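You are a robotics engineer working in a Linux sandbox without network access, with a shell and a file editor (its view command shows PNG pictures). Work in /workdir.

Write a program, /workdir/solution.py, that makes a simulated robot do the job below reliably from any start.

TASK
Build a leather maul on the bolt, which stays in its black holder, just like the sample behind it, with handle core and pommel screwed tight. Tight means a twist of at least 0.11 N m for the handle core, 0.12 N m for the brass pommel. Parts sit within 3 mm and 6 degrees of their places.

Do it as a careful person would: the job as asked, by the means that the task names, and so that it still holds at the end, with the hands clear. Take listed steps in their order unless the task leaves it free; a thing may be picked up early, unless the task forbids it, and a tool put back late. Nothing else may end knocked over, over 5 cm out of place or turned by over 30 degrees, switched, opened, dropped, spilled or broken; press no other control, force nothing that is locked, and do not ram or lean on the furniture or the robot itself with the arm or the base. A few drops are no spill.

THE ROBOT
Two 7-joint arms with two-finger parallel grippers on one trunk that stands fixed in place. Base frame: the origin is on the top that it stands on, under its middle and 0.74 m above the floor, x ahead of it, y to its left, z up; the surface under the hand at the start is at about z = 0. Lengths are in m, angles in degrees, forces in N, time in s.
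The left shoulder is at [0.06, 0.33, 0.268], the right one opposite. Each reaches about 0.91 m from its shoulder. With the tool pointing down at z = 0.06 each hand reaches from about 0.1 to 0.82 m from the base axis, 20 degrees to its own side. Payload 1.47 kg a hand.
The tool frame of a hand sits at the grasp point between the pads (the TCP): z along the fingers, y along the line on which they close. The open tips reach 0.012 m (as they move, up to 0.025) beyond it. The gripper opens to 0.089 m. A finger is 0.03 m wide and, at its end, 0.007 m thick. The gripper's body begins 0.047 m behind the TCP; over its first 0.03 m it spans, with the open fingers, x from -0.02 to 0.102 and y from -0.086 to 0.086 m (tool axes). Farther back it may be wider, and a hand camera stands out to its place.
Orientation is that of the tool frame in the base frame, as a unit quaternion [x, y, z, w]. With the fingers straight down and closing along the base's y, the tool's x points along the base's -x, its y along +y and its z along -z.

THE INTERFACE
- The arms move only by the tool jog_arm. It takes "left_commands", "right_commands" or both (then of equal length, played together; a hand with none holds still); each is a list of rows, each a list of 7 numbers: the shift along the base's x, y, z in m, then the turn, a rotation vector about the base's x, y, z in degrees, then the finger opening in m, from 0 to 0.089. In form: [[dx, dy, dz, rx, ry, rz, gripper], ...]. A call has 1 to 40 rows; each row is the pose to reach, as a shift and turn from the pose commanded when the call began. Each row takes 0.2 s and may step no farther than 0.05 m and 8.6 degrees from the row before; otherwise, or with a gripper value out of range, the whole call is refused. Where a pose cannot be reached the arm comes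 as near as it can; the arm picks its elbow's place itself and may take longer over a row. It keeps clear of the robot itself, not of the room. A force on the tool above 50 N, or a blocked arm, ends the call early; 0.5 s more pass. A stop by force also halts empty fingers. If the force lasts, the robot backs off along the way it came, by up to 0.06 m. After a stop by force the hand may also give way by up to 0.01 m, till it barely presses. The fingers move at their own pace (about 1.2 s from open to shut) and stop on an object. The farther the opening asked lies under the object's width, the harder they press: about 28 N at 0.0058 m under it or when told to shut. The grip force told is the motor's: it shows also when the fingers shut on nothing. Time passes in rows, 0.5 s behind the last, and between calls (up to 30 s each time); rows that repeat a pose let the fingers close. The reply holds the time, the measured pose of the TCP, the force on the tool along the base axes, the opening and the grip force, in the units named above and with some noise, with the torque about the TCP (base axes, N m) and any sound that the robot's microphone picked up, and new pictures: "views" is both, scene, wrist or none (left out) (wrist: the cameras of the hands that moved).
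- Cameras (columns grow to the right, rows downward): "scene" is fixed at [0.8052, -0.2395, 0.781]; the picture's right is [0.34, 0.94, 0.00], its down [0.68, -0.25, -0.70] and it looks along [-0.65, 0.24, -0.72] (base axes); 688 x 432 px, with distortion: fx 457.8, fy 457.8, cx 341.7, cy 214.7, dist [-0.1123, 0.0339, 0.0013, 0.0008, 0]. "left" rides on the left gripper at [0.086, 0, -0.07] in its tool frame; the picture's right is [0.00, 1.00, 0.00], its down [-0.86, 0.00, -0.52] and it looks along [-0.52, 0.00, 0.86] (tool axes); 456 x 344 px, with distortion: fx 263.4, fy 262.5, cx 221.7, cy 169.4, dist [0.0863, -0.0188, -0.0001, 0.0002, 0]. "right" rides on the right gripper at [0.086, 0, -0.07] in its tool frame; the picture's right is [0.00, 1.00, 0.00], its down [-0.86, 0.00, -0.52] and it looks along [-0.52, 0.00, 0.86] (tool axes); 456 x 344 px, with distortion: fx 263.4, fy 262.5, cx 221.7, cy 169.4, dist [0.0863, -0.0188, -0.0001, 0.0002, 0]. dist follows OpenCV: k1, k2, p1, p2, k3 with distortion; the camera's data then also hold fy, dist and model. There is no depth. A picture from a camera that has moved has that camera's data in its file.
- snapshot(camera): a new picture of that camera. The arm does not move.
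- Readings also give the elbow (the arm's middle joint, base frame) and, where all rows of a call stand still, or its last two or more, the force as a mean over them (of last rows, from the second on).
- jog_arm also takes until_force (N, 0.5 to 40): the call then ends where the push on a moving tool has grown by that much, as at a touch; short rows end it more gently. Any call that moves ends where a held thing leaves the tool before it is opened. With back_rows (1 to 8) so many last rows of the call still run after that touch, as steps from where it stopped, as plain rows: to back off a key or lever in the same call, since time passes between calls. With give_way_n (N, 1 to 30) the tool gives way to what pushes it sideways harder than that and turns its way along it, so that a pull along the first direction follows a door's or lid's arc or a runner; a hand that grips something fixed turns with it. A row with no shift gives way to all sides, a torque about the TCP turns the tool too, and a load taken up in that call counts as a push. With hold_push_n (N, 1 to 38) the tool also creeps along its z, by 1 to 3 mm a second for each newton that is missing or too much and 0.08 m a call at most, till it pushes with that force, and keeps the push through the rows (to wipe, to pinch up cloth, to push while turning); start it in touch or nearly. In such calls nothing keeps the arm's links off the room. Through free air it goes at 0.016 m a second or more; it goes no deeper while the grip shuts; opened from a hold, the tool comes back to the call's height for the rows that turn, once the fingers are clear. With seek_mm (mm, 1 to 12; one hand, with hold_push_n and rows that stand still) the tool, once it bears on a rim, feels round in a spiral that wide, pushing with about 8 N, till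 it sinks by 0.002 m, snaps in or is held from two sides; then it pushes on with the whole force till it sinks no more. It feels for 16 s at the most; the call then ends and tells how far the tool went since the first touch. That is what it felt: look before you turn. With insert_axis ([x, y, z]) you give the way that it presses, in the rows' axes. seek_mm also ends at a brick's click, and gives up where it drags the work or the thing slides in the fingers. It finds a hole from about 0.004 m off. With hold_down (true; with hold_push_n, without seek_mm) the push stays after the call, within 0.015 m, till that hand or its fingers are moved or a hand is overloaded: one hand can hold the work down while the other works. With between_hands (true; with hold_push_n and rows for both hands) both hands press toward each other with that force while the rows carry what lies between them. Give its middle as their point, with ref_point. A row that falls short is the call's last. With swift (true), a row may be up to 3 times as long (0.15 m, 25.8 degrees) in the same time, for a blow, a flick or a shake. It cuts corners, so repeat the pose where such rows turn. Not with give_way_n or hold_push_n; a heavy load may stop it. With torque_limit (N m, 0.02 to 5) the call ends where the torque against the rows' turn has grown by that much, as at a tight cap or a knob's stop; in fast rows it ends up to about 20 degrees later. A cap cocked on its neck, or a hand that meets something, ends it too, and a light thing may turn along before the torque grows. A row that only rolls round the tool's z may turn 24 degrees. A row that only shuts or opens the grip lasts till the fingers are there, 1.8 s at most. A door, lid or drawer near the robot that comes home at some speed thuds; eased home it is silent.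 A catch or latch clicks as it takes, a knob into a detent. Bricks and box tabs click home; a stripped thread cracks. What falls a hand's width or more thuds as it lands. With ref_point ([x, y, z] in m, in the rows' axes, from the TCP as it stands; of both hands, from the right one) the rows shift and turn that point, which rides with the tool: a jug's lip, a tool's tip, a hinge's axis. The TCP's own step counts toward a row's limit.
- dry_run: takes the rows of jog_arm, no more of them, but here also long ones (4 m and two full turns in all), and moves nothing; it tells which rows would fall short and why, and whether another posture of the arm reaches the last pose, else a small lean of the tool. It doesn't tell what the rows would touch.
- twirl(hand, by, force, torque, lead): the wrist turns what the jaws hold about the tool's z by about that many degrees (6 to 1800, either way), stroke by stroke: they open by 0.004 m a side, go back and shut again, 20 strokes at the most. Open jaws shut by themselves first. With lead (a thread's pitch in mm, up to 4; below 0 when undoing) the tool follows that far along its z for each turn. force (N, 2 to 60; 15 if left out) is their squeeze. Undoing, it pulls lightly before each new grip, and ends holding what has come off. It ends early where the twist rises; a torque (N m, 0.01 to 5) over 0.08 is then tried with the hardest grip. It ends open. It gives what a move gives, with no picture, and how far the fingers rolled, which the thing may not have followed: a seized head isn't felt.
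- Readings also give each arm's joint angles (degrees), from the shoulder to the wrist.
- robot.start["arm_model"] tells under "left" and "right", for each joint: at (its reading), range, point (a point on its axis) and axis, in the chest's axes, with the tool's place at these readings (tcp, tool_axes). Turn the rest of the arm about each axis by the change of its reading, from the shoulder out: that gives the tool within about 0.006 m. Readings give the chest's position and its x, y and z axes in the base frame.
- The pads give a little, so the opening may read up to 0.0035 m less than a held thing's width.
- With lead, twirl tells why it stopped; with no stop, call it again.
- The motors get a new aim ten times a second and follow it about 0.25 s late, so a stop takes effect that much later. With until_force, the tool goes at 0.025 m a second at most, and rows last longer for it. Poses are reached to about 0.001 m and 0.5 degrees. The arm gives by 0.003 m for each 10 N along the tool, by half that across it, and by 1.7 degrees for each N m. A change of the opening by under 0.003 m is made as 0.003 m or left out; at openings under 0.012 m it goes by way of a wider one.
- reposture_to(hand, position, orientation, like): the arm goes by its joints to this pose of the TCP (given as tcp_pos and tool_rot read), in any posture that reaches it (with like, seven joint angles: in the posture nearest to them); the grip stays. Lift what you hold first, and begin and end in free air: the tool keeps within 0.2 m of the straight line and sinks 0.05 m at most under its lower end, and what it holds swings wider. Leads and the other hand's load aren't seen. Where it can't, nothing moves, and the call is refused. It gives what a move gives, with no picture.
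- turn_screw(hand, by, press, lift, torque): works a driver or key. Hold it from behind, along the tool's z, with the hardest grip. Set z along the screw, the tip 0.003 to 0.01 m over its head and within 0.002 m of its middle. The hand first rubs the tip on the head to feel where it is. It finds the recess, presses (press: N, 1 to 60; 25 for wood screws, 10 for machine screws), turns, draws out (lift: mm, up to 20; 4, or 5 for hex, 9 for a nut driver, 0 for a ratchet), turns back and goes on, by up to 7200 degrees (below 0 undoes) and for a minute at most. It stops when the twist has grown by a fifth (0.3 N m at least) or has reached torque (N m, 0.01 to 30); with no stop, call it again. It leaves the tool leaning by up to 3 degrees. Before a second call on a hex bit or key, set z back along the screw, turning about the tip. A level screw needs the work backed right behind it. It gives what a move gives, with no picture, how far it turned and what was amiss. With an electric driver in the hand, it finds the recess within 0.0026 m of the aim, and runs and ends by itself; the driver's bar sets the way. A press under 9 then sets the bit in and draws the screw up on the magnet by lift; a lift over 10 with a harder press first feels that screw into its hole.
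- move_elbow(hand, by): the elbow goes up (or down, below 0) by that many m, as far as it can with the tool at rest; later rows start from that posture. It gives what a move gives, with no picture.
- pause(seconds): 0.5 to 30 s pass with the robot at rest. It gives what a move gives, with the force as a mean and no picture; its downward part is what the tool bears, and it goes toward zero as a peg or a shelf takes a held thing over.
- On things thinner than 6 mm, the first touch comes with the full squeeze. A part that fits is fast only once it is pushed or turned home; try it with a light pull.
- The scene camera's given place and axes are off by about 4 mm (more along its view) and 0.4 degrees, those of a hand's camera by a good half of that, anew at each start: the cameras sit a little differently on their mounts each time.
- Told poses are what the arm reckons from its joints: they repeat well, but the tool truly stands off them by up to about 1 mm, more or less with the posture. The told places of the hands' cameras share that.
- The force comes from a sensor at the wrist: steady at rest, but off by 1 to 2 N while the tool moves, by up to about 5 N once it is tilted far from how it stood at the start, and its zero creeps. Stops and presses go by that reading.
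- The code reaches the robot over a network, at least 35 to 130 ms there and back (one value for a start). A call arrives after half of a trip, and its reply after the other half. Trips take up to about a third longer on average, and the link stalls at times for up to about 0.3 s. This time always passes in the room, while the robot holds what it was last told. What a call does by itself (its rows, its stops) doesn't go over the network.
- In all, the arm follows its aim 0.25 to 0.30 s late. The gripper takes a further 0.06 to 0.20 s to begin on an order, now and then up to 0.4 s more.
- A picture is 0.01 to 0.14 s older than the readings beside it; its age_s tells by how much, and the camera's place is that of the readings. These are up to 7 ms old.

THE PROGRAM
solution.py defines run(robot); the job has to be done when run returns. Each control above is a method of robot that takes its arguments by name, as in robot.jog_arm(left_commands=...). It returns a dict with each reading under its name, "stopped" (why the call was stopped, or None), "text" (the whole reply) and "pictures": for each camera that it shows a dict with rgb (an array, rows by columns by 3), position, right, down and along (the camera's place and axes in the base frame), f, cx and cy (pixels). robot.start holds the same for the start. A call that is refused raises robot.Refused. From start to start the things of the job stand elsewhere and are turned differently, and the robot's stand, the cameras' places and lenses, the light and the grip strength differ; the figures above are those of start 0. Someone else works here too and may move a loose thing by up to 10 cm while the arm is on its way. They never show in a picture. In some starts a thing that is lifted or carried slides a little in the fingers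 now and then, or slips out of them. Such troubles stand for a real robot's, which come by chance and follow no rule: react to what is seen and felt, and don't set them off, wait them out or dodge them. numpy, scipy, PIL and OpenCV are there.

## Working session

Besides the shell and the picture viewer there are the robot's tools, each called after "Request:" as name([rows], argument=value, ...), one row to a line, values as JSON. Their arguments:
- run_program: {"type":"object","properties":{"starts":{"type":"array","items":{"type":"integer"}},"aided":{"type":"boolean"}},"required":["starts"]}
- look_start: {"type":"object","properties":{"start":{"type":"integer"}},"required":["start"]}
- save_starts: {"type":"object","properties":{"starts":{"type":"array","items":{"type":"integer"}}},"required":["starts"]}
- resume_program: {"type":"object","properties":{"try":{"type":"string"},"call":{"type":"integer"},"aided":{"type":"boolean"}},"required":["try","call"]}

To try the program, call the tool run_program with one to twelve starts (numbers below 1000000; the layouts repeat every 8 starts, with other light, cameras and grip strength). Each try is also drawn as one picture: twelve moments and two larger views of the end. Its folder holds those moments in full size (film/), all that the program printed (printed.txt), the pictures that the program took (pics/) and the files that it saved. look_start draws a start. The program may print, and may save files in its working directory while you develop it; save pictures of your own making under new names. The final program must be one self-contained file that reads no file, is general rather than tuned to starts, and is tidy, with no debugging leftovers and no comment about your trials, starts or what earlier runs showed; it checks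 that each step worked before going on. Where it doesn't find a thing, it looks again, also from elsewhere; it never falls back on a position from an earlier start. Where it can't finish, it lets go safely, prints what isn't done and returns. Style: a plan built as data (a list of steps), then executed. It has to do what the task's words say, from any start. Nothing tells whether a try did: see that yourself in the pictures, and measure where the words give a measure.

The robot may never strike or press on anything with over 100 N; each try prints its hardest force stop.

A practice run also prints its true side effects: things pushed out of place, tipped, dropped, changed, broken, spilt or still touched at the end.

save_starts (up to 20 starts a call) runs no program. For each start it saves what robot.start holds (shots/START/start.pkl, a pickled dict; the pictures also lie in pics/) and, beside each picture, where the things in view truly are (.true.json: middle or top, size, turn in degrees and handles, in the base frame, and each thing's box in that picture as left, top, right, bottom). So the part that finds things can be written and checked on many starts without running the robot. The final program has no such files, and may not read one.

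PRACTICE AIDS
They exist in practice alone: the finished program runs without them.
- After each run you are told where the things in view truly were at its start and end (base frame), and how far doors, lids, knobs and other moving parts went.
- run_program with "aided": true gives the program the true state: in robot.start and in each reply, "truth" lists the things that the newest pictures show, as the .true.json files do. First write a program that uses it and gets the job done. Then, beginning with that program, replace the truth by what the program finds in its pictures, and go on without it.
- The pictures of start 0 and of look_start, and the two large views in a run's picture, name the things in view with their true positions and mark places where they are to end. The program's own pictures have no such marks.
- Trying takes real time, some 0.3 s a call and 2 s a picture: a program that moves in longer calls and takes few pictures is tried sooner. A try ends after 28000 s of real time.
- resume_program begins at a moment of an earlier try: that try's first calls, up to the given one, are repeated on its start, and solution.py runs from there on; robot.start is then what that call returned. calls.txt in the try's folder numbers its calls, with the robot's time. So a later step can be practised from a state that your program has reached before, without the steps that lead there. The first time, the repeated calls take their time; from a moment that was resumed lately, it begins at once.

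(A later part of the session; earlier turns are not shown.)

Request:
run_program(starts=[40,41,42,43,44,45,46,47,48,49,50,51])

```text
start 40: the program ran to its end; ended at 1109 s after 549 calls; force stops 0; side effects: none; picture: runs/036_start40/film.png
truly, at the start (base frame, m): wide brass plate middle [0.24, -0.314, 0.004], turned 92.0 degrees; largest rawhide disc middle [0.234, -0.114, 0.007], turned 112.0 degrees; large rawhide disc middle [0.138, -0.096, 0.007], turned 60.0 degrees; middling rawhide disc middle [0.106, -0.215, 0.007], turned 57.0 degrees; small rawhide disc middle [0.336, -0.086, 0.007], turned 126.0 degrees; smallest rawhide disc middle [0.208, -0.199, 0.007], turned 72.0 degrees; steel spacer middle [0.351, -0.321, 0.004], turned 129.0 degrees; leather washer middle [0.101, 0.114, 0.005], turned 100.0 degrees; leather washer middle [0.356, 0.021, 0.005], turned 120.0 degrees; leather washer middle [0.119, 0.179, 0.005], turned 95.0 degrees; leather washer middle [0.333, 0.329, 0.005], turned 92.0 degrees; leather washer middle [0.242, 0.103, 0.005], turned 126.0 degrees; leather washer middle [0.15, 0.245, 0.005], turned 68.0 degrees; leather washer middle [0.373, 0.211, 0.005], turned 88.0 degrees; leather washer middle [0.33, 0.275, 0.005], turned 105.0 degrees; leather washer middle [0.253, 0.242, 0.005], turned 110.0 degrees
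truly, at the end (base frame, m): wide brass plate middle [0.226, 0.0, 0.026], turned 93.0 degrees; largest rawhide disc middle [0.225, 0.0, 0.037], turned 114.0 degrees; large rawhide disc middle [0.224, 0.0, 0.051], turned 72.0 degrees; middling rawhide disc middle [0.225, 0.0, 0.065], turned 75.0 degrees; small rawhide disc middle [0.225, 0.0, 0.079], turned 118.0 degrees; smallest rawhide disc middle [0.225, 0.0, 0.093], turned 79.0 degrees; steel spacer middle [0.225, 0.0, 0.104], turned 131.0 degrees; leather washer middle [0.225, 0.0, 0.22], turned 73.0 degrees; leather washer middle [0.225, 0.0, 0.134], turned 89.0 degrees; leather washer middle [0.225, 0.0, 0.191], turned 69.0 degrees; leather washer middle [0.225, 0.0, 0.153], turned 25.0 degrees; leather washer middle [0.225, 0.0, 0.163], turned 110.0 degrees; leather washer middle [0.225, 0.0, 0.21], turned 60.0 degrees; leather washer middle [0.225, 0.0, 0.182], turned 82.0 degrees; leather washer middle [0.225, 0.001, 0.144], turned 49.0 degrees; leather washer middle [0.225, 0.0, 0.201], turned 94.0 degrees
The maul is built.

start 41: the program ran to its end; ended at 1247 s after 640 calls; force stops 0; side effects: none; picture: runs/036_start41/film.png
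truly, at the start (base frame, m): wide brass plate middle [0.148, -0.208, 0.004], turned 121.0 degrees; largest rawhide disc middle [0.416, -0.108, 0.007], turned 84.0 degrees; large rawhide disc middle [0.249, -0.116, 0.007], turned 92.0 degrees; middling rawhide disc middle [0.016, -0.236, 0.007], turned 126.0 degrees; small rawhide disc middle [0.385, -0.026, 0.007], turned 69.0 degrees; smallest rawhide disc middle [0.332, -0.097, 0.007], turned 97.0 degrees; steel spacer middle [0.395, -0.204, 0.004], turned 112.0 degrees; leather washer middle [0.222, 0.265, 0.005], turned 88.0 degrees; leather washer middle [0.302, 0.054, 0.005], turned 122.0 degrees; leather washer middle [0.372, 0.289, 0.005], turned 65.0 degrees; leather washer middle [0.261, 0.128, 0.005], turned 85.0 degrees; leather washer middle [0.174, 0.196, 0.005], turned 95.0 degrees; leather washer middle [0.34, 0.124, 0.005], turned 61.0 degrees; leather washer middle [0.292, 0.318, 0.005], turned 88.0 degrees; leather washer middle [0.32, 0.218, 0.005], turned 68.0 degrees; leather washer middle [0.109, -0.003, 0.005], turned 65.0 degrees
truly, at the end (base frame, m): wide brass plate middle [0.225, 0.0, 0.026], turned 132.0 degrees; largest rawhide disc middle [0.226, 0.0, 0.037], turned 75.0 degrees; large rawhide disc middle [0.225, 0.0, 0.051], turned 94.0 degrees; middling rawhide disc middle [0.224, 0.0, 0.065], turned 152.0 degrees; small rawhide disc middle [0.225, 0.0, 0.079], turned 51.0 degrees; smallest rawhide disc middle [0.225, 0.001, 0.093], turned 89.0 degrees; steel spacer middle [0.225, 0.0, 0.104], turned 104.0 degrees; leather washer middle [0.225, 0.0, 0.125], turned 63.0 degrees; leather washer middle [0.225, 0.0, 0.172], turned 74.0 degrees; leather washer middle [0.225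, 0.0, 0.191], turned 52.0 degrees; leather washer middle [0.225, 0.0, 0.153], turned 63.0 degrees; leather washer middle [0.225, 0.0, 0.182], turned 63.0 degrees; leather washer middle [0.225, 0.0, 0.134], turned 75.0 degrees; leather washer middle [0.225, 0.0, 0.163], turned 63.0 degrees; leather washer middle [0.225, 0.0, 0.201], turned 80.0 degrees; leather washer middle [0.225, 0.0, 0.144], turned 56.0 degrees
the 50 mm rawhide disc is no longer where it was; trying again
the handle core took a twist of only 0.13 N m; trying again
the handle core took a twist of only 0.13 N m; trying again
the handle core took a twist of only 0.12 N m; trying again
The maul is built.

start 42: the program ran to its end; ended at 1174 s after 588 calls; force stops 0; side effects: none; picture: runs/036_start42/film.png
truly, at the start (base frame, m): wide brass plate middle [0.261, -0.299, 0.004], turned 87.0 degrees; largest rawhide disc middle [0.412, -0.109, 0.007], turned 92.0 degrees; large rawhide disc middle [0.1, -0.008, 0.007], turned 101.0 degrees; middling rawhide disc middle [0.138, -0.213, 0.007], turned 75.0 degrees; small rawhide disc middle [0.29, -0.117, 0.007], turned 81.0 degrees; smallest rawhide disc middle [0.275, -0.188, 0.007], turned 89.0 degrees; steel spacer middle [0.33, -0.299, 0.004], turned 121.0 degrees; leather washer middle [0.241, 0.242, 0.005], turned 90.0 degrees; leather washer middle [0.361, 0.069, 0.005], turned 63.0 degrees; leather washer middle [0.107, 0.083, 0.005], turned 62.0 degrees; leather washer middle [0.26, 0.373, 0.005], turned 59.0 degrees; leather washer middle [0.223, 0.095, 0.005], turned 100.0 degrees; leather washer middle [0.183, 0.304, 0.005], turned 100.0 degrees; leather washer middle [0.419, 0.175, 0.005], turned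 89.0 degrees; leather washer middle [0.326, 0.315, 0.005], turned 97.0 degrees; leather washer middle [0.299, 0.101, 0.005], turned 88.0 degrees
truly, at the end (base frame, m): wide brass plate middle [0.226, 0.0, 0.026], turned 92.0 degrees; largest rawhide disc middle [0.225, 0.0, 0.037], turned 81.0 degrees; large rawhide disc middle [0.225, 0.0, 0.051], turned -82.0 degrees; middling rawhide disc middle [0.225, -0.001, 0.065], turned 93.0 degrees; small rawhide disc middle [0.225, -0.001, 0.079], turned 78.0 degrees; smallest rawhide disc middle [0.225, 0.0, 0.093], turned 91.0 degrees; steel spacer middle [0.225, 0.0, 0.104], turned 123.0 degrees; leather washer middle [0.225, 0.0, 0.125], turned 72.0 degrees; leather washer middle [0.225, 0.0, 0.134], turned 72.0 degrees; leather washer middle [0.225, 0.0, 0.144], turned 37.0 degrees; leather washer middle [0.225, 0.0, 0.201], turned -171.0 degrees; leather washer middle [0.225, 0.0, 0.182], turned 85.0 degrees; leather washer middle [0.225, 0.0, 0.21], turned 80.0 degrees; leather washer middle [0.225, 0.0, 0.163], turned 92.0 degrees; leather washer middle [0.225, 0.0, 0.153], turned 84.0 degrees; leather washer middle [0.225, 0.0, 0.191], turned 74.0 degrees
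the brown washer, or something near it, is not where it was; trying again
The maul is built.

start 43: the program ran to its end; ended at 1342 s after 636 calls; force stops 0; side effects: none; picture: runs/036_start43/film.png
truly, at the start (base frame, m): wide brass plate middle [0.215, -0.314, 0.004], turned 96.0 degrees; largest rawhide disc middle [0.32, -0.258, 0.007], turned 118.0 degrees; large rawhide disc middle [0.097, -0.007, 0.007], turned 90.0 degrees; middling rawhide disc middle [0.125, -0.232, 0.007], turned 115.0 degrees; small rawhide disc middle [0.353, -0.141, 0.007], turned 96.0 degrees; smallest rawhide disc middle [0.216, -0.129, 0.007], turned 116.0 degrees; steel spacer middle [0.417, -0.186, 0.004], turned 92.0 degrees; leather washer middle [0.37, 0.166, 0.005], turned 51.0 degrees; leather washer middle [0.372, 0.016, 0.005], turned 105.0 degrees; leather washer middle [0.162, 0.202, 0.005], turned 102.0 degrees; leather washer middle [0.179, 0.307, 0.005], turned 61.0 degrees; leather washer middle [0.221, 0.095, 0.005], turned 127.0 degrees; leather washer middle [0.077, 0.192, 0.005], turned 106.0 degrees; leather washer middle [0.294, 0.285, 0.005], turned 126.0 degrees; leather washer middle [0.362, 0.3, 0.005], turned 125.0 degrees; leather washer middle [0.417, 0.075, 0.005], turned 59.0 degrees
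truly, at the end (base frame, m): wide brass plate middle [0.225, 0.0, 0.026], turned 105.0 degrees; largest rawhide disc middle [0.225, 0.0, 0.037], turned 121.0 degrees; large rawhide disc middle [0.225, 0.0, 0.051], turned 51.0 degrees; middling rawhide disc middle [0.225, 0.0, 0.065], turned 131.0 degrees; small rawhide disc middle [0.225, 0.0, 0.079], turned 88.0 degrees; smallest rawhide disc middle [0.225, 0.0, 0.093], turned 123.0 degrees; steel spacer middle [0.225, 0.0, 0.104], turned 78.0 degrees; leather washer middle [0.225, 0.0, 0.22], turned 44.0 degrees; leather washer middle [0.225, 0.0, 0.134], turned 107.0 degrees; leather washer middle [0.225, 0.0, 0.153], turned 73.0 degrees; leather washer middle [0.225, 0.0, 0.201], turned 49.0 degrees; leather washer middle [0.225, 0.0, 0.182], turned 106.0 degrees; leather washer middle [0.225, 0.0, 0.21], turned 54.0 degrees; leather washer middle [0.225, 0.0, 0.163], turned 109.0 degrees; leather washer middle [0.225, 0.0, 0.191], turned 53.0 degrees; leather washer middle [0.225, 0.0, 0.144], turned 71.0 degrees
the brown washer, or something near it, is not where it was; trying again
The maul is built.

start 44: the program ran to its end; ended at 1216 s after 611 calls; force stops 0; side effects: none; picture: runs/036_start44/film.png
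truly, at the start (base frame, m): wide brass plate middle [0.123, -0.228, 0.004], turned 89.0 degrees; largest rawhide disc middle [0.244, -0.123, 0.007], turned 78.0 degrees; large rawhide disc middle [0.123, -0.046, 0.007], turned 65.0 degrees; middling rawhide disc middle [0.198, -0.293, 0.007], turned 66.0 degrees; small rawhide disc middle [0.327, -0.05, 0.007], turned 85.0 degrees; smallest rawhide disc middle [0.299, -0.237, 0.007], turned 85.0 degrees; steel spacer middle [0.331, -0.322, 0.004], turned 125.0 degrees; leather washer middle [0.104, 0.119, 0.005], turned 116.0 degrees; leather washer middle [0.294, 0.055, 0.005], turned 123.0 degrees; leather washer middle [0.126, 0.194, 0.005], turned 105.0 degrees; leather washer middle [0.317, 0.354, 0.005], turned 99.0 degrees; leather washer middle [0.256, 0.114, 0.005], turned 100.0 degrees; leather washer middle [0.197, 0.243, 0.005], turned 78.0 degrees; leather washer middle [0.4, 0.238, 0.005], turned 82.0 degrees; leather washer middle [0.335, 0.292, 0.005], turned 90.0 degrees; leather washer middle [0.357, 0.159, 0.005], turned 67.0 degrees
truly, at the end (base frame, m): wide brass plate middle [0.225, 0.0, 0.026], turned 105.0 degrees; largest rawhide disc middle [0.225, 0.0, 0.037], turned 81.0 degrees; large rawhide disc middle [0.225, 0.001, 0.051], turned 84.0 degrees; middling rawhide disc middle [0.225, -0.001, 0.065], turned 78.0 degrees; small rawhide disc middle [0.226, 0.0, 0.079], turned 71.0 degrees; smallest rawhide disc middle [0.225, 0.0, 0.093], turned 87.0 degrees; steel spacer middle [0.225, 0.0, 0.104], turned 126.0 degrees; leather washer middle [0.225, 0.0, 0.22], turned 86.0 degrees; leather washer middle [0.225, 0.0, 0.21], turned 67.0 degrees; leather washer middle [0.225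, 0.0, 0.201], turned 75.0 degrees; leather washer middle [0.225, 0.0, 0.153], turned 24.0 degrees; leather washer middle [0.225, -0.001, 0.163], turned 75.0 degrees; leather washer middle [0.225, 0.0, 0.172], turned 52.0 degrees; leather washer middle [0.225, 0.0, 0.182], turned 76.0 degrees; leather washer middle [0.225, 0.0, 0.144], turned 25.0 degrees; leather washer middle [0.225, 0.0, 0.191], turned 61.0 degrees
the 54 mm rawhide disc is no longer where it was; trying again
the handle core took a twist of only 0.13 N m; trying again
the brown washer, or something near it, is not where it was; trying again
The maul is built.

start 45: the program ran to its end; ended at 1091 s after 537 calls; force stops 0; side effects: none; picture: runs/036_start45/film.png
truly, at the start (base frame, m): wide brass plate middle [0.309, -0.315, 0.004], turned 90.0 degrees; largest rawhide disc middle [0.285, -0.132, 0.007], turned 65.0 degrees; large rawhide disc middle [0.189, -0.068, 0.007], turned 110.0 degrees; middling rawhide disc middle [0.136, -0.176, 0.007], turned 86.0 degrees; small rawhide disc middle [0.463, -0.036, 0.007], turned 113.0 degrees; smallest rawhide disc middle [0.397, -0.201, 0.007], turned 55.0 degrees; steel spacer middle [0.402, -0.333, 0.004], turned 99.0 degrees; leather washer middle [0.154, 0.248, 0.005], turned 99.0 degrees; leather washer middle [0.372, 0.094, 0.005], turned 119.0 degrees; leather washer middle [0.153, 0.117, 0.005], turned 103.0 degrees; leather washer middle [0.422, 0.264, 0.005], turned 77.0 degrees; leather washer middle [0.276, 0.11, 0.005], turned 99.0 degrees; leather washer middle [0.26, 0.246, 0.005], turned 75.0 degrees; leather washer middle [0.324, 0.243, 0.005], turned 84.0 degrees; leather washer middle [0.264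, 0.33, 0.005], turned 104.0 degrees; leather washer middle [0.409, 0.172, 0.005], turned 90.0 degrees
truly, at the end (base frame, m): wide brass plate middle [0.275, 0.0, 0.026], turned 96.0 degrees; largest rawhide disc middle [0.275, 0.0, 0.037], turned 73.0 degrees; large rawhide disc middle [0.275, 0.0, 0.051], turned 127.0 degrees; middling rawhide disc middle [0.275, 0.0, 0.065], turned 108.0 degrees; small rawhide disc middle [0.275, 0.001, 0.079], turned 95.0 degrees; smallest rawhide disc middle [0.276, 0.0, 0.093], turned 52.0 degrees; steel spacer middle [0.275, 0.001, 0.104], turned 127.0 degrees; leather washer middle [0.275, 0.0, 0.22], turned 104.0 degrees; leather washer middle [0.275, 0.0, 0.134], turned 124.0 degrees; leather washer middle [0.275, 0.0, 0.144], turned 79.0 degrees; leather washer middle [0.275, 0.001, 0.201], turned 71.0 degrees; leather washer middle [0.275, 0.0, 0.182], turned 83.0 degrees; leather washer middle [0.275, 0.0, 0.172], turned 55.0 degrees; leather washer middle [0.275, 0.0, 0.163], turned 68.0 degrees; leather washer middle [0.275, 0.0, 0.191], turned 83.0 degrees; leather washer middle [0.275, 0.0, 0.153], turned 87.0 degrees
The maul is built.

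start 46: the program ran to its end; ended at 1110 s after 544 calls; force stops 0; side effects: none; picture: runs/036_start46/film.png
truly, at the start (base frame, m): wide brass plate middle [0.152, -0.214, 0.004], turned 87.0 degrees; largest rawhide disc middle [0.236, -0.132, 0.007], turned 85.0 degrees; large rawhide disc middle [0.073, -0.113, 0.007], turned 77.0 degrees; middling rawhide disc middle [0.224, -0.278, 0.007], turned 89.0 degrees; small rawhide disc middle [0.335, -0.149, 0.007], turned 68.0 degrees; smallest rawhide disc middle [0.262, -0.211, 0.007], turned 86.0 degrees; steel spacer middle [0.324, -0.283, 0.004], turned 86.0 degrees; leather washer middle [0.216, 0.238, 0.005], turned 89.0 degrees; leather washer middle [0.346, 0.127, 0.005], turned 114.0 degrees; leather washer middle [0.146, 0.182, 0.005], turned 91.0 degrees; leather washer middle [0.357, 0.327, 0.005], turned 126.0 degrees; leather washer middle [0.255, 0.114, 0.005], turned 87.0 degrees; leather washer middle [0.077, 0.228, 0.005], turned 78.0 degrees; leather washer middle [0.325, 0.266, 0.005], turned 96.0 degrees; leather washer middle [0.193, 0.31, 0.005], turned 78.0 degrees; leather washer middle [0.345, 0.208, 0.005], turned 68.0 degrees
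truly, at the end (base frame, m): wide brass plate middle [0.225, 0.0, 0.026], turned 110.0 degrees; largest rawhide disc middle [0.225, 0.0, 0.037], turned 83.0 degrees; large rawhide disc middle [0.225, 0.0, 0.051], turned 102.0 degrees; middling rawhide disc middle [0.225, 0.0, 0.065], turned 101.0 degrees; small rawhide disc middle [0.225, 0.0, 0.079], turned 61.0 degrees; smallest rawhide disc middle [0.224, 0.0, 0.093], turned 89.0 degrees; steel spacer middle [0.225, 0.0, 0.104], turned 87.0 degrees; leather washer middle [0.225, 0.0, 0.125], turned 78.0 degrees; leather washer middle [0.225, 0.0, 0.134], turned 109.0 degrees; leather washer middle [0.225, 0.0, 0.144], turned 75.0 degrees; leather washer middle [0.225, 0.0, 0.191], turned 60.0 degrees; leather washer middle [0.225, 0.0, 0.182], turned 71.0 degrees; leather washer middle [0.225, 0.0, 0.21], turned 123.0 degrees; leather washer middle [0.225, 0.0, 0.163], turned 87.0 degrees; leather washer middle [0.225, 0.0, 0.201], turned 62.0 degrees; leather washer middle [0.225, 0.0, 0.153], turned 64.0 degrees
the brown washer, or something near it, is not where it was; trying again
The maul is built.

start 47: the program ran to its end; ended at 1265 s after 606 calls; force stops 0; side effects: none; picture: runs/036_start47/film.png
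truly, at the start (base frame, m): wide brass plate middle [0.198, -0.22, 0.004], turned 88.0 degrees; largest rawhide disc middle [0.4, -0.22, 0.007], turned 98.0 degrees; large rawhide disc middle [0.128, 0.004, 0.007], turned 93.0 degrees; middling rawhide disc middle [0.12, -0.253, 0.007], turned 95.0 degrees; small rawhide disc middle [0.43, -0.009, 0.007], turned 54.0 degrees; smallest rawhide disc middle [0.26, -0.128, 0.007], turned 63.0 degrees; steel spacer middle [0.298, -0.283, 0.004], turned 103.0 degrees; leather washer middle [0.162, 0.207, 0.005], turned 67.0 degrees; leather washer middle [0.379, 0.114, 0.005], turned 124.0 degrees; leather washer middle [0.27, 0.243, 0.005], turned 64.0 degrees; leather washer middle [0.382, 0.318, 0.005], turned 107.0 degrees; leather washer middle [0.199, 0.071, 0.005], turned 65.0 degrees; leather washer middle [0.206, 0.272, 0.005], turned 63.0 degrees; leather washer middle [0.415, 0.256, 0.005], turned 70.0 degrees; leather washer middle [0.302, 0.356, 0.005], turned 95.0 degrees; leather washer middle [0.47, 0.137, 0.005], turned 59.0 degrees
truly, at the end (base frame, m): wide brass plate middle [0.275, 0.0, 0.026], turned 108.0 degrees; largest rawhide disc middle [0.275, 0.0, 0.037], turned 95.0 degrees; large rawhide disc middle [0.275, 0.001, 0.051], turned 128.0 degrees; middling rawhide disc middle [0.274, 0.0, 0.065], turned 115.0 degrees; small rawhide disc middle [0.274, 0.0, 0.079], turned 36.0 degrees; smallest rawhide disc middle [0.275, 0.0, 0.093], turned 69.0 degrees; steel spacer middle [0.275, 0.0, 0.104], turned 114.0 degrees; leather washer middle [0.275, 0.0, 0.125], turned 34.0 degrees; leather washer middle [0.275, 0.0, 0.134], turned 125.0 degrees; leather washer middle [0.275, 0.0,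 0.153], turned 47.0 degrees; leather washer middle [0.275, 0.0, 0.191], turned 50.0 degrees; leather washer middle [0.275, 0.0, 0.163], turned 57.0 degrees; leather washer middle [0.275, 0.0, 0.172], turned 43.0 degrees; leather washer middle [0.275, 0.0, 0.182], turned 64.0 degrees; leather washer middle [0.275, 0.0, 0.201], turned 44.0 degrees; leather washer middle [0.275, 0.0, 0.144], turned 66.0 degrees
the 50 mm rawhide disc is no longer where it was; trying again
the black washer, or something near it, is not where it was; trying again
The maul is built.

start 48: the program ran to its end; ended at 1161 s after 556 calls; force stops 0; side effects: none; picture: runs/036_start48/film.png
truly, at the start (base frame, m): wide brass plate middle [0.24, -0.314, 0.004], turned 92.0 degrees; largest rawhide disc middle [0.234, -0.114, 0.007], turned 112.0 degrees; large rawhide disc middle [0.138, -0.096, 0.007], turned 60.0 degrees; middling rawhide disc middle [0.106, -0.215, 0.007], turned 57.0 degrees; small rawhide disc middle [0.336, -0.086, 0.007], turned 126.0 degrees; smallest rawhide disc middle [0.208, -0.199, 0.007], turned 72.0 degrees; steel spacer middle [0.351, -0.321, 0.004], turned 129.0 degrees; leather washer middle [0.101, 0.114, 0.005], turned 100.0 degrees; leather washer middle [0.356, 0.021, 0.005], turned 120.0 degrees; leather washer middle [0.119, 0.179, 0.005], turned 95.0 degrees; leather washer middle [0.333, 0.329, 0.005], turned 92.0 degrees; leather washer middle [0.242, 0.103, 0.005], turned 126.0 degrees; leather washer middle [0.15, 0.245, 0.005], turned 68.0 degrees; leather washer middle [0.373, 0.211, 0.005], turned 88.0 degrees; leather washer middle [0.33, 0.275, 0.005], turned 105.0 degrees; leather washer middle [0.253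, 0.242, 0.005], turned 110.0 degrees
truly, at the end (base frame, m): wide brass plate middle [0.225, 0.0, 0.026], turned 92.0 degrees; largest rawhide disc middle [0.225, 0.0, 0.037], turned 114.0 degrees; large rawhide disc middle [0.225, 0.0, 0.051], turned 72.0 degrees; middling rawhide disc middle [0.225, 0.0, 0.065], turned 75.0 degrees; small rawhide disc middle [0.225, 0.0, 0.079], turned 118.0 degrees; smallest rawhide disc middle [0.225, 0.0, 0.093], turned 79.0 degrees; steel spacer middle [0.225, 0.0, 0.104], turned 126.0 degrees; leather washer middle [0.225, 0.0, 0.22], turned 76.0 degrees; leather washer middle [0.225, 0.0, 0.134], turned 91.0 degrees; leather washer middle [0.225, 0.0, 0.191], turned 72.0 degrees; leather washer middle [0.225, 0.0, 0.153], turned 21.0 degrees; leather washer middle [0.225, 0.0, 0.163], turned 112.0 degrees; leather washer middle [0.225, 0.0, 0.172], turned 63.0 degrees; leather washer middle [0.225, 0.0, 0.182], turned 89.0 degrees; leather washer middle [0.225, 0.0, 0.144], turned 48.0 degrees; leather washer middle [0.225, 0.0, 0.201], turned 96.0 degrees
The maul is built.

start 49: the program ran to its end; ended at 1153 s after 569 calls; force stops 0; side effects: none; picture: runs/036_start49/film.png
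truly, at the start (base frame, m): wide brass plate middle [0.148, -0.208, 0.004], turned 121.0 degrees; largest rawhide disc middle [0.416, -0.108, 0.007], turned 84.0 degrees; large rawhide disc middle [0.249, -0.116, 0.007], turned 92.0 degrees; middling rawhide disc middle [0.016, -0.236, 0.007], turned 126.0 degrees; small rawhide disc middle [0.385, -0.026, 0.007], turned 69.0 degrees; smallest rawhide disc middle [0.332, -0.097, 0.007], turned 97.0 degrees; steel spacer middle [0.395, -0.204, 0.004], turned 112.0 degrees; leather washer middle [0.222, 0.265, 0.005], turned 88.0 degrees; leather washer middle [0.302, 0.054, 0.005], turned 122.0 degrees; leather washer middle [0.093, 0.093, 0.005], turned 70.0 degrees; leather washer middle [0.372, 0.289, 0.005], turned 65.0 degrees; leather washer middle [0.261, 0.128, 0.005], turned 85.0 degrees; leather washer middle [0.174, 0.196, 0.005], turned 95.0 degrees; leather washer middle [0.34, 0.124, 0.005], turned 61.0 degrees; leather washer middle [0.292, 0.318, 0.005], turned 88.0 degrees; leather washer middle [0.32, 0.218, 0.005], turned 68.0 degrees
truly, at the end (base frame, m): wide brass plate middle [0.225, 0.0, 0.026], turned 133.0 degrees; largest rawhide disc middle [0.225, 0.0, 0.037], turned 73.0 degrees; large rawhide disc middle [0.225, 0.001, 0.051], turned 92.0 degrees; middling rawhide disc middle [0.225, 0.0, 0.065], turned 158.0 degrees; small rawhide disc middle [0.225, 0.0, 0.079], turned 51.0 degrees; smallest rawhide disc middle [0.225, 0.0, 0.093], turned 89.0 degrees; steel spacer middle [0.225, 0.0, 0.104], turned 103.0 degrees; leather washer middle [0.225, 0.0, 0.125], turned 66.0 degrees; leather washer middle [0.225, 0.0, 0.172], turned 75.0 degrees; leather washer middle [0.225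, 0.0, 0.191], turned 53.0 degrees; leather washer middle [0.225, 0.0, 0.153], turned 64.0 degrees; leather washer middle [0.225, 0.0, 0.182], turned 63.0 degrees; leather washer middle [0.225, -0.001, 0.134], turned 77.0 degrees; leather washer middle [0.225, 0.0, 0.163], turned 64.0 degrees; leather washer middle [0.225, 0.0, 0.201], turned 76.0 degrees; leather washer middle [0.225, -0.001, 0.144], turned 64.0 degrees
the handle core took a twist of only 0.11 N m; trying again
The maul is built.

start 50: the program ran to its end; ended at 1289 s after 627 calls; force stops 0; side effects: none; picture: runs/036_start50/film.png
truly, at the start (base frame, m): wide brass plate middle [0.261, -0.299, 0.004], turned 87.0 degrees; largest rawhide disc middle [0.412, -0.109, 0.007], turned 92.0 degrees; large rawhide disc middle [0.1, -0.007, 0.007], turned 101.0 degrees; middling rawhide disc middle [0.138, -0.213, 0.007], turned 75.0 degrees; small rawhide disc middle [0.29, -0.117, 0.007], turned 81.0 degrees; smallest rawhide disc middle [0.275, -0.188, 0.007], turned 89.0 degrees; steel spacer middle [0.33, -0.299, 0.004], turned 121.0 degrees; leather washer middle [0.241, 0.242, 0.005], turned 90.0 degrees; leather washer middle [0.361, 0.069, 0.005], turned 64.0 degrees; leather washer middle [0.107, 0.083, 0.005], turned 63.0 degrees; leather washer middle [0.26, 0.373, 0.005], turned 59.0 degrees; leather washer middle [0.223, 0.095, 0.005], turned 100.0 degrees; leather washer middle [0.183, 0.304, 0.005], turned 100.0 degrees; leather washer middle [0.419, 0.175, 0.005], turned 89.0 degrees; leather washer middle [0.326, 0.315, 0.005], turned 98.0 degrees; leather washer middle [0.299, 0.101, 0.005], turned 88.0 degrees
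truly, at the end (base frame, m): wide brass plate middle [0.225, 0.0, 0.026], turned 91.0 degrees; largest rawhide disc middle [0.226, 0.0, 0.037], turned 87.0 degrees; large rawhide disc middle [0.225, 0.0, 0.051], turned -87.0 degrees; middling rawhide disc middle [0.225, 0.0, 0.065], turned 93.0 degrees; small rawhide disc middle [0.225, 0.0, 0.079], turned 79.0 degrees; smallest rawhide disc middle [0.225, 0.0, 0.093], turned 91.0 degrees; steel spacer middle [0.225, 0.0, 0.104], turned 124.0 degrees; leather washer middle [0.225, 0.0, 0.125], turned 77.0 degrees; leather washer middle [0.225, 0.0, 0.134], turned 73.0 degrees; leather washer middle [0.225, 0.0, 0.144], turned 36.0 degrees; leather washer middle [0.225, 0.0, 0.201], turned 177.0 degrees; leather washer middle [0.225, 0.0, 0.182], turned 86.0 degrees; leather washer middle [0.225, 0.0, 0.21], turned 81.0 degrees; leather washer middle [0.225, 0.0, 0.163], turned 90.0 degrees; leather washer middle [0.225, 0.0, 0.153], turned 92.0 degrees; leather washer middle [0.225, 0.0, 0.191], turned 75.0 degrees
the 58 mm rawhide disc has slipped out of the fingers; trying again
the hand fell short of the brass pommel; trying again
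The maul is built.

start 51: the program ran to its end; ended at 1321 s after 634 calls; force stops 0; side effects: none; picture: runs/036_start51/film.png
truly, at the start (base frame, m): wide brass plate middle [0.215, -0.314, 0.004], turned 96.0 degrees; largest rawhide disc middle [0.32, -0.258, 0.007], turned 118.0 degrees; large rawhide disc middle [0.097, -0.007, 0.007], turned 90.0 degrees; middling rawhide disc middle [0.125, -0.232, 0.007], turned 115.0 degrees; small rawhide disc middle [0.353, -0.141, 0.007], turned 96.0 degrees; smallest rawhide disc middle [0.216, -0.129, 0.007], turned 116.0 degrees; steel spacer middle [0.417, -0.186, 0.004], turned 92.0 degrees; leather washer middle [0.37, 0.166, 0.005], turned 51.0 degrees; leather washer middle [0.372, 0.016, 0.005], turned 105.0 degrees; leather washer middle [0.162, 0.202, 0.005], turned 102.0 degrees; leather washer middle [0.179, 0.307, 0.005], turned 61.0 degrees; leather washer middle [0.221, 0.095, 0.005], turned 127.0 degrees; leather washer middle [0.077, 0.192, 0.005], turned 106.0 degrees; leather washer middle [0.294, 0.285, 0.005], turned 126.0 degrees; leather washer middle [0.362, 0.3, 0.005], turned 125.0 degrees; leather washer middle [0.417, 0.075, 0.005], turned 59.0 degrees
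truly, at the end (base frame, m): wide brass plate middle [0.225, 0.0, 0.026], turned 105.0 degrees; largest rawhide disc middle [0.225, 0.0, 0.037], turned 120.0 degrees; large rawhide disc middle [0.225, 0.0, 0.051], turned 52.0 degrees; middling rawhide disc middle [0.225, 0.0, 0.065], turned 132.0 degrees; small rawhide disc middle [0.225, 0.0, 0.079], turned 88.0 degrees; smallest rawhide disc middle [0.225, 0.0, 0.093], turned 123.0 degrees; steel spacer middle [0.225, 0.0, 0.104], turned 79.0 degrees; leather washer middle [0.225, 0.0, 0.22], turned 44.0 degrees; leather washer middle [0.225, 0.0, 0.134], turned 107.0 degrees; leather washer middle [0.225, 0.0, 0.153], turned 74.0 degrees; leather washer middle [0.225, 0.0, 0.201], turned 49.0 degrees; leather washer middle [0.225, 0.0, 0.182], turned 105.0 degrees; leather washer middle [0.225, 0.0, 0.21], turned 55.0 degrees; leather washer middle [0.225, 0.0, 0.163], turned 108.0 degrees; leather washer middle [0.225, 0.0, 0.191], turned 53.0 degrees; leather washer middle [0.225, 0.0, 0.144], turned 65.0 degrees
The maul is built.
```

```bash
cd /workdir && for s in $(seq 40 51); do echo "== $s"; python3 sumry.py 036_start$s | grep "TW" | cut -c1-170; grep -h "  lead" runs/036_start$s/dbg.txt | awk '{if(m==""||$2<m)m=$2}END{print "min lead",m,NR}'; done; ls runs/036_start40 runs/036_start40/film
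```

```text
== 40
handle @224: TW9 TW84 TW153 TW233 TW73 
brass p@527: TW10 TW20 TW100 TW50 TW40 TW160 TW190 TW210 TW10 
min lead 0.24 18
== 41
handle @240: TW65 TW65 TW92 TW78 TW85 TW194 TW248 TW118 <<the handle core took a twist of only 0.13 N m>> 
handle @265: TW-0 TW147 TW143 TW111 TW103 TW195 TW96 <<the handle core took a twist of only 0.13 N m>> 
handle @281: TW43 TW102 TW164 TW114 TW63 TW171 TW181 TW209 TW193 TW262 TW140 <<the handle core took a twist of only 0.12 N m>> 
handle @301: TW96 TW225 TW259 TW227 TW229 TW162 TW157 TW200 TW245 TW205 TW265 TW295 TW96 
brass p@618: TW10 TW30 TW100 TW70 TW10 TW-10 TW120 TW230 TW0 
min lead 0.24 18
== 42
handle @239: TW44 TW88 TW116 TW200 TW210 TW156 TW191 TW258 TW99 
brass p@570: TW10 TW0 TW20 TW220 TW20 
min lead 0.22 18
== 43
handle @268: TW115 TW169 TW143 TW235 TW250 TW264 TW253 TW242 TW242 TW199 TW180 TW238 TW232 TW104 
brass p@614: TW10 TW50 TW120 TW90 TW30 TW30 TW190 TW270 TW20 
min lead -0.49 19
== 44
handle @256: TW96 TW128 TW129 TW144 TW153 TW277 TW151 <<the handle core took a twist of only 0.13 N m>> 
handle @280: TW150 TW125 TW165 TW298 TW289 TW330 TW361 TW171 
brass p@591: TW20 TW30 TW40 TW20 TW160 TW290 TW20 
min lead 0.22 18
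== 45
handle @211: TW49 TW70 TW80 TW155 TW239 TW49 
brass p@515: TW0 TW70 TW80 TW50 TW40 TW140 TW190 TW200 TW0 
min lead 0.24 18
== 46
handle @216: TW-10 TW26 TW106 TW127 TW146 TW169 TW173 TW-21 
brass p@520: TW0 TW20 TW90 TW80 TW20 TW-0 TW160 TW180 TW180 TW200 TW-0 
min lead 0.27 18
== 47
handle @261: TW391 TW431 TW452 TW481 TW460 TW388 TW433 TW445 TW470 TW438 TW410 TW362 TW350 TW99 
brass p@579: TW0 TW20 TW150 TW160 TW150 TW110 TW90 TW10 TW-10 TW110 TW170 TW190 TW190 TW-0 
min lead 0.21 18
== 48
handle @225: TW64 TW17 TW98 TW104 TW166 TW230 TW234 TW201 TW231 TW203 TW243 TW282 TW74 
brass p@532: TW-0 TW10 TW150 TW140 TW110 TW90 TW30 TW10 TW180 TW260 TW10 
min lead 0.21 18
== 49
handle @224: TW-110 TW-66 TW21 TW88 TW-23 <<the handle core took a twist of only 0.11 N m>> 
handle @246: TW-76 TW64 TW113 TW-54 
brass p@547: TW10 TW80 TW150 TW110 TW70 TW70 TW180 TW220 TW10 
min lead 0.24 18
== 50
handle @253: TW-497 TW-441 TW-496 TW-367 TW-416 TW-539 TW-570 TW-492 TW-543 TW-538 TW-512 TW-541 TW-544 TW-770 
brass p@603: TW30 TW30 TW40 TW210 TW200 TW170 TW90 TW90 TW180 TW290 TW20 
min lead 0.19 18
== 51
handle @268: TW588 TW608 TW686 TW743 TW754 TW722 TW741 TW768 TW798 TW600 
brass p@612: TW-20 TW-10 TW70 TW90 TW10 TW0 TW90 TW230 TW-20 
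min lead -0.43 19
runs/036_start40:
calls.txt
dbg.txt
err.pkl
film
film.png
pics
printed.txt
solution.py
states.pkl
views.pkl

runs/036_start40/film:
00_0s.png
01_53s.png
02_77s.png
03_132s.png
04_169s.png
05_238s.png
06_298s.png
07_476s.png
08_588s.png
09_806s.png
10_942s.png
11_1109s.png
```

```bash
cd /workdir && awk '/===== tighten handle/{c++} c==1||c==4' runs/036_start41/dbg.txt | awk '/===== thread/{exit} 1' | grep -v "repos\|     >" | cut -c1-215
```

```text
===== tighten handle core 0.11 after call 240 real 1299
241 511.7 jog_a r [ 468.3 -565.1  391.2] [  82    0 -112   90    0   90    0] F [0.4 0.3 0.4] T [-30  70  10] g 68.0/0 {n: 2, d: [0.0, 0.0, 0.0, 0.0, 0.0, 0.0, 67.6]} 
251 528.4 jog_a r [236.   -3.3 129.9] [ 148  -77 -108  118   -3   79 -110] F [0.6 0.3 0.5] T [  0 -60  60] g 68.0/0 {until_force: 6, n: 12, d: [-42.8, 11.5, -7.8, -0.0, -0.0, -0.0, 67.6]} 
252 529.9 jog_a r [236.2  -3.3 130. ] [ 148  -77 -108  118   -3   79 -110] F [0.8 0.2 0.5] T [  0 -40  60] g 68.0/0 {n: 5, d: [0.0, 0.0, 0.0, 0.0, 0.0, -0.0, 67.6]} 
  twist 65
253 531.5 jog_a r [236.1  -3.3 130.6] [ 148  -77 -108  118   -3   79 -110] F [0.7 0.9 2.6] T [  0 -20  20] g 34.4/28 {n: 2, d: [0.0, 0.0, 0.0, 0.0, 0.0, 0.0, 0.0]} 
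254 532.3 jog_a r [236.1  -3.2 130.5] [ 148  -77 -108  118   -3   79 -110] F [ 1.  -1.2 12. ] T [-100   50   10] g 34.4/27 {n: 1, d: [0.0, 0.0, -4.0, 0.0, 0.0, 0.0, 0.0]} 
255 533.9 jog_a r [236.   -3.5 130.4] [ 146  -77 -108  120   -2   77 -110] F [-0.5  0.6 11.4] T [80 90 60] g 34.4/28 {n: 5, d: [-0.1, -0.4, 0.0, 0.0, 0.0, -2.0, 0.0]} 
  twist 65
256 535.5 jog_a r [235.6  -3.5 130.5] [ 145  -77 -107  121   -2   75 -110] F [-0.1  0.2 12. ] T [ 80 100  90] g 34.4/28 {n: 5, d: [-0.1, -0.4, 0.0, 0.0, 0.0, -2.0, 0.0]} 
  twist 92
257 537.1 jog_a r [235.3  -4.  130.5] [ 143  -77 -107  123   -2   73 -110] F [ 0.   0.8 11.7] T [100 110  70] g 34.0/28 {n: 5, d: [-0.1, -0.4, 0.0, 0.0, 0.0, -2.0, 0.0]} 
  twist 78
258 538.7 jog_a r [234.9  -4.5 130.3] [ 141  -76 -107  125   -1   71 -111] F [-0.2  1.6 11.9] T [60 70 70] g 34.0/28 {n: 5, d: [-0.1, -0.4, 0.0, 0.0, 0.0, -2.0, 0.0]} 
  twist 85
259 540.3 jog_a r [234.4  -4.7 130.3] [ 140  -76 -107  127   -1   69 -111] F [-0.2  1.5 14.2] T [100 110 180] g 34.0/28 {n: 5, d: [-0.2, -0.4, 0.0, 0.0, 0.0, -2.0, 0.0]} 
  twist 194
260 541.9 jog_a r [234.   -5.1 130.3] [ 138  -76 -107  129    0   67 -111] F [-0.2  2.1 14.3] T [100 140 230] g 34.0/28 {n: 5, d: [-0.2, -0.4, 0.0, 0.0, 0.0, -2.0, 0.0]} 
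  twist 248
261 542.7 jog_a r [234.3  -5.4 130.6] [ 138  -76 -107  129    0   67 -110] F [-0.3  2.9  4.1] T [ 90  30 200] g 34.0/28 {n: 1, d: [0.0, 0.0, 4.0, 0.0, 0.0, 0.0, 0.0]} 
262 544.7 jog_a r [234.1  -5.4 130.6] [ 138  -76 -107  129    0   67 -110] F [0.5 0.5 0.3] T [  0   0 110] g 67.3/0 {n: 2, d: [0.0, 0.0, 0.0, 0.0, 0.0, 0.0, 67.6]} 
263 546.3 jog_a r [234.1  -5.4 130.6] [ 138  -76 -107  129    0   67 -110] F [0.4 0.6 0.4] T [-10 -20 110] g 67.3/0 {n: 5, d: [0.0, 0.0, 0.0, 0.0, 0.0, -0.0, 67.6]} 
  twist 118
264 547.7 jog_a r [280.3 -15.7 137. ] [ 148  -77 -108  110   -3   87 -110] F [0.4 0.4 0.2] T [-10 -10  80] g 67.3/0 {n: 4, d: [44.9, -9.6, 7.2, -0.5, -0.0, 11.8, 67.6]} 
## the handle core took a twist of only 0.13 N m; trying again
===== tighten handle core 0.11 after call 301 real 1548
304 608.5 jog_a r [236.3  -3.4 129.5] [ 148  -77 -108  118   -2   79 -110] F [0.3 0.4 0.3] T [  0 -20  80] g 67.3/0 {until_force: 6, n: 12, d: [-42.8, 11.5, -7.8, -0.0, -0.0, -0.0, 67.6]} 
305 610.1 jog_a r [236.4  -3.5 129.5] [ 148  -77 -108  118   -2   79 -110] F [0.2 0.5 0.4] T [-10 -30  90] g 67.3/0 {n: 5, d: [0.0, 0.0, 0.0, 0.0, 0.0, -0.0, 67.6]} 
  twist 96
306 611.9 jog_a r [236.5  -3.3 129.4] [ 148  -77 -108  118   -2   79 -110] F [0.4 0.7 0.4] T [-10 -30  90] g 35.5/26 {n: 2, d: [0.0, 0.0, 0.0, 0.0, 0.0, 0.0, 0.0]} 
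307 612.7 jog_a r [236.5  -3.2 129.4] [ 148  -77 -108  118   -2   79 -110] F [ 0.6 -0.5  8.3] T [-70  10  90] g 35.5/27 {n: 1, d: [0.0, 0.0, -4.0, 0.0, 0.0, 0.0, 0.0]} 
308 614.3 jog_a r [236.2  -3.3 129.4] [ 147  -77 -108  119   -2   78 -110] F [ 1.  -0.7 10.7] T [ 10  80 230] g 35.5/27 {n: 5, d: [-0.1, -0.4, 0.0, 0.0, 0.0, -2.0, 0.0]} 
  twist 225
309 615.9 jog_a r [235.8  -3.8 129.3] [ 145  -77 -108  121   -2   76 -110] F [ 0.   0.8 10.5] T [  0 120 250] g 35.2/27 {n: 5, d: [-0.1, -0.4, 0.0, 0.0, 0.0, -2.0, 0.0]} 
  twist 259
310 617.5 jog_a r [234.9  -4.  129.6] [ 143  -77 -107  123   -2   73 -110] F [-0.1  1.7 10.9] T [ 30  90 210] g 35.2/26 {n: 5, d: [-0.1, -0.4, 0.0, 0.0, 0.0, -2.0, 0.0]} 
  twist 227
311 619.0 jog_a r [234.1  -4.3 129.5] [ 141  -76 -107  125   -2   71 -110] F [-0.3  2.2 10.3] T [ 80  90 210] g 35.2/26 {n: 5, d: [-0.2, -0.4, 0.0, 0.0, 0.0, -2.0, 0.0]} 
  twist 229
312 620.6 jog_a r [233.9  -4.5 129.6] [ 140  -76 -107  127   -1   69 -110] F [-1.9  2.2 10.4] T [ 70  80 150] g 34.8/25 {n: 5, d: [-0.1, -0.3, 0.0, 0.0, 0.0, -2.0, 0.0]} 
  twist 162
313 622.2 jog_a r [233.8  -4.7 129.7] [ 138  -76 -107  129   -1   67 -110] F [-1.8  1.6 10.4] T [ 30  80 150] g 34.8/25 {n: 5, d: [-0.2, -0.3, 0.0, 0.0, 0.0, -2.0, 0.0]} 
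  twist 157
314 623.8 jog_a r [233.   -4.6 129.5] [ 137  -75 -107  130    0   65 -111] F [-2.1  2.3 10.6] T [100 100 190] g 34.4/24 {n: 5, d: [-0.2, -0.3, 0.0, 0.0, 0.0, -2.0, 0.0]} 
  twist 200
315 625.4 jog_a r [233.   -5.  129.6] [ 135  -75 -107  132    1   63 -111] F [-1.7  2.8 10.6] T [140  90 230] g 34.4/24 {n: 5, d: [-0.2, -0.3, 0.0, 0.0, 0.0, -2.0, 0.0]} 
  twist 245
316 627.0 jog_a r [232.6  -5.1 129.6] [ 134  -75 -107  134    1   60 -111] F [-1.2  1.4 10.6] T [ 60  90 200] g 34.4/24 {n: 5, d: [-0.2, -0.3, 0.0, 0.0, 0.0, -2.0, 0.0]} 
  twist 205
317 628.6 jog_a r [232.7  -5.9 129.8] [ 132  -75 -107  136    1   58 -111] F [-1.2  1.4 10.5] T [ 70 120 260] g 34.4/25 {n: 5, d: [-0.2, -0.3, 0.0, 0.0, 0.0, -2.0, 0.0]} 
  twist 265
318 630.2 jog_a r [232.5  -6.2 129.9] [ 131  -75 -107  138    2   56 -111] F [-1.2  1.6 10.7] T [100 100 290] g 34.4/24 {n: 5, d: [-0.2, -0.3, 0.0, 0.0, 0.0, -2.0, 0.0]} 
  twist 295
319 631.0 jog_a r [232.6  -6.4 130.2] [ 130  -75 -107  138    2   56 -111] F [-1.3  2.4  0.5] T [ 20   0 220] g 34.4/24 {n: 1, d: [0.0, 0.0, 4.0, 0.0, 0.0, 0.0, 0.0]} 
320 632.6 jog_a r [234.9  -7.2 129.9] [ 130  -75 -107  138    2   56 -111] F [0.4 0.3 0.5] T [-20 -30  80] g 67.6/0 {n: 2, d: [0.0, 0.0, 0.0, 0.0, 0.0, 0.0, 67.6]} 
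321 634.2 jog_a r [234.9  -7.2 129.9] [ 130  -75 -107  138    2   56 -111] F [0.3 0.4 0.4] T [-20 -30  90] g 67.6/0 {n: 5, d: [0.0, 0.0, 0.0, 0.0, 0.0, -0.0, 67.6]} 
  twist 96
322 635.8 jog_a r [279.  -15.2 138.2] [ 149  -77 -107  110   -3   87 -110] F [0.2 0.3 0.8] T [-20 -90  70] g 67.6/0 {n: 5, d: [44.3, -7.8, 7.9, -0.2, -0.1, 22.2, 67.6]} 
```

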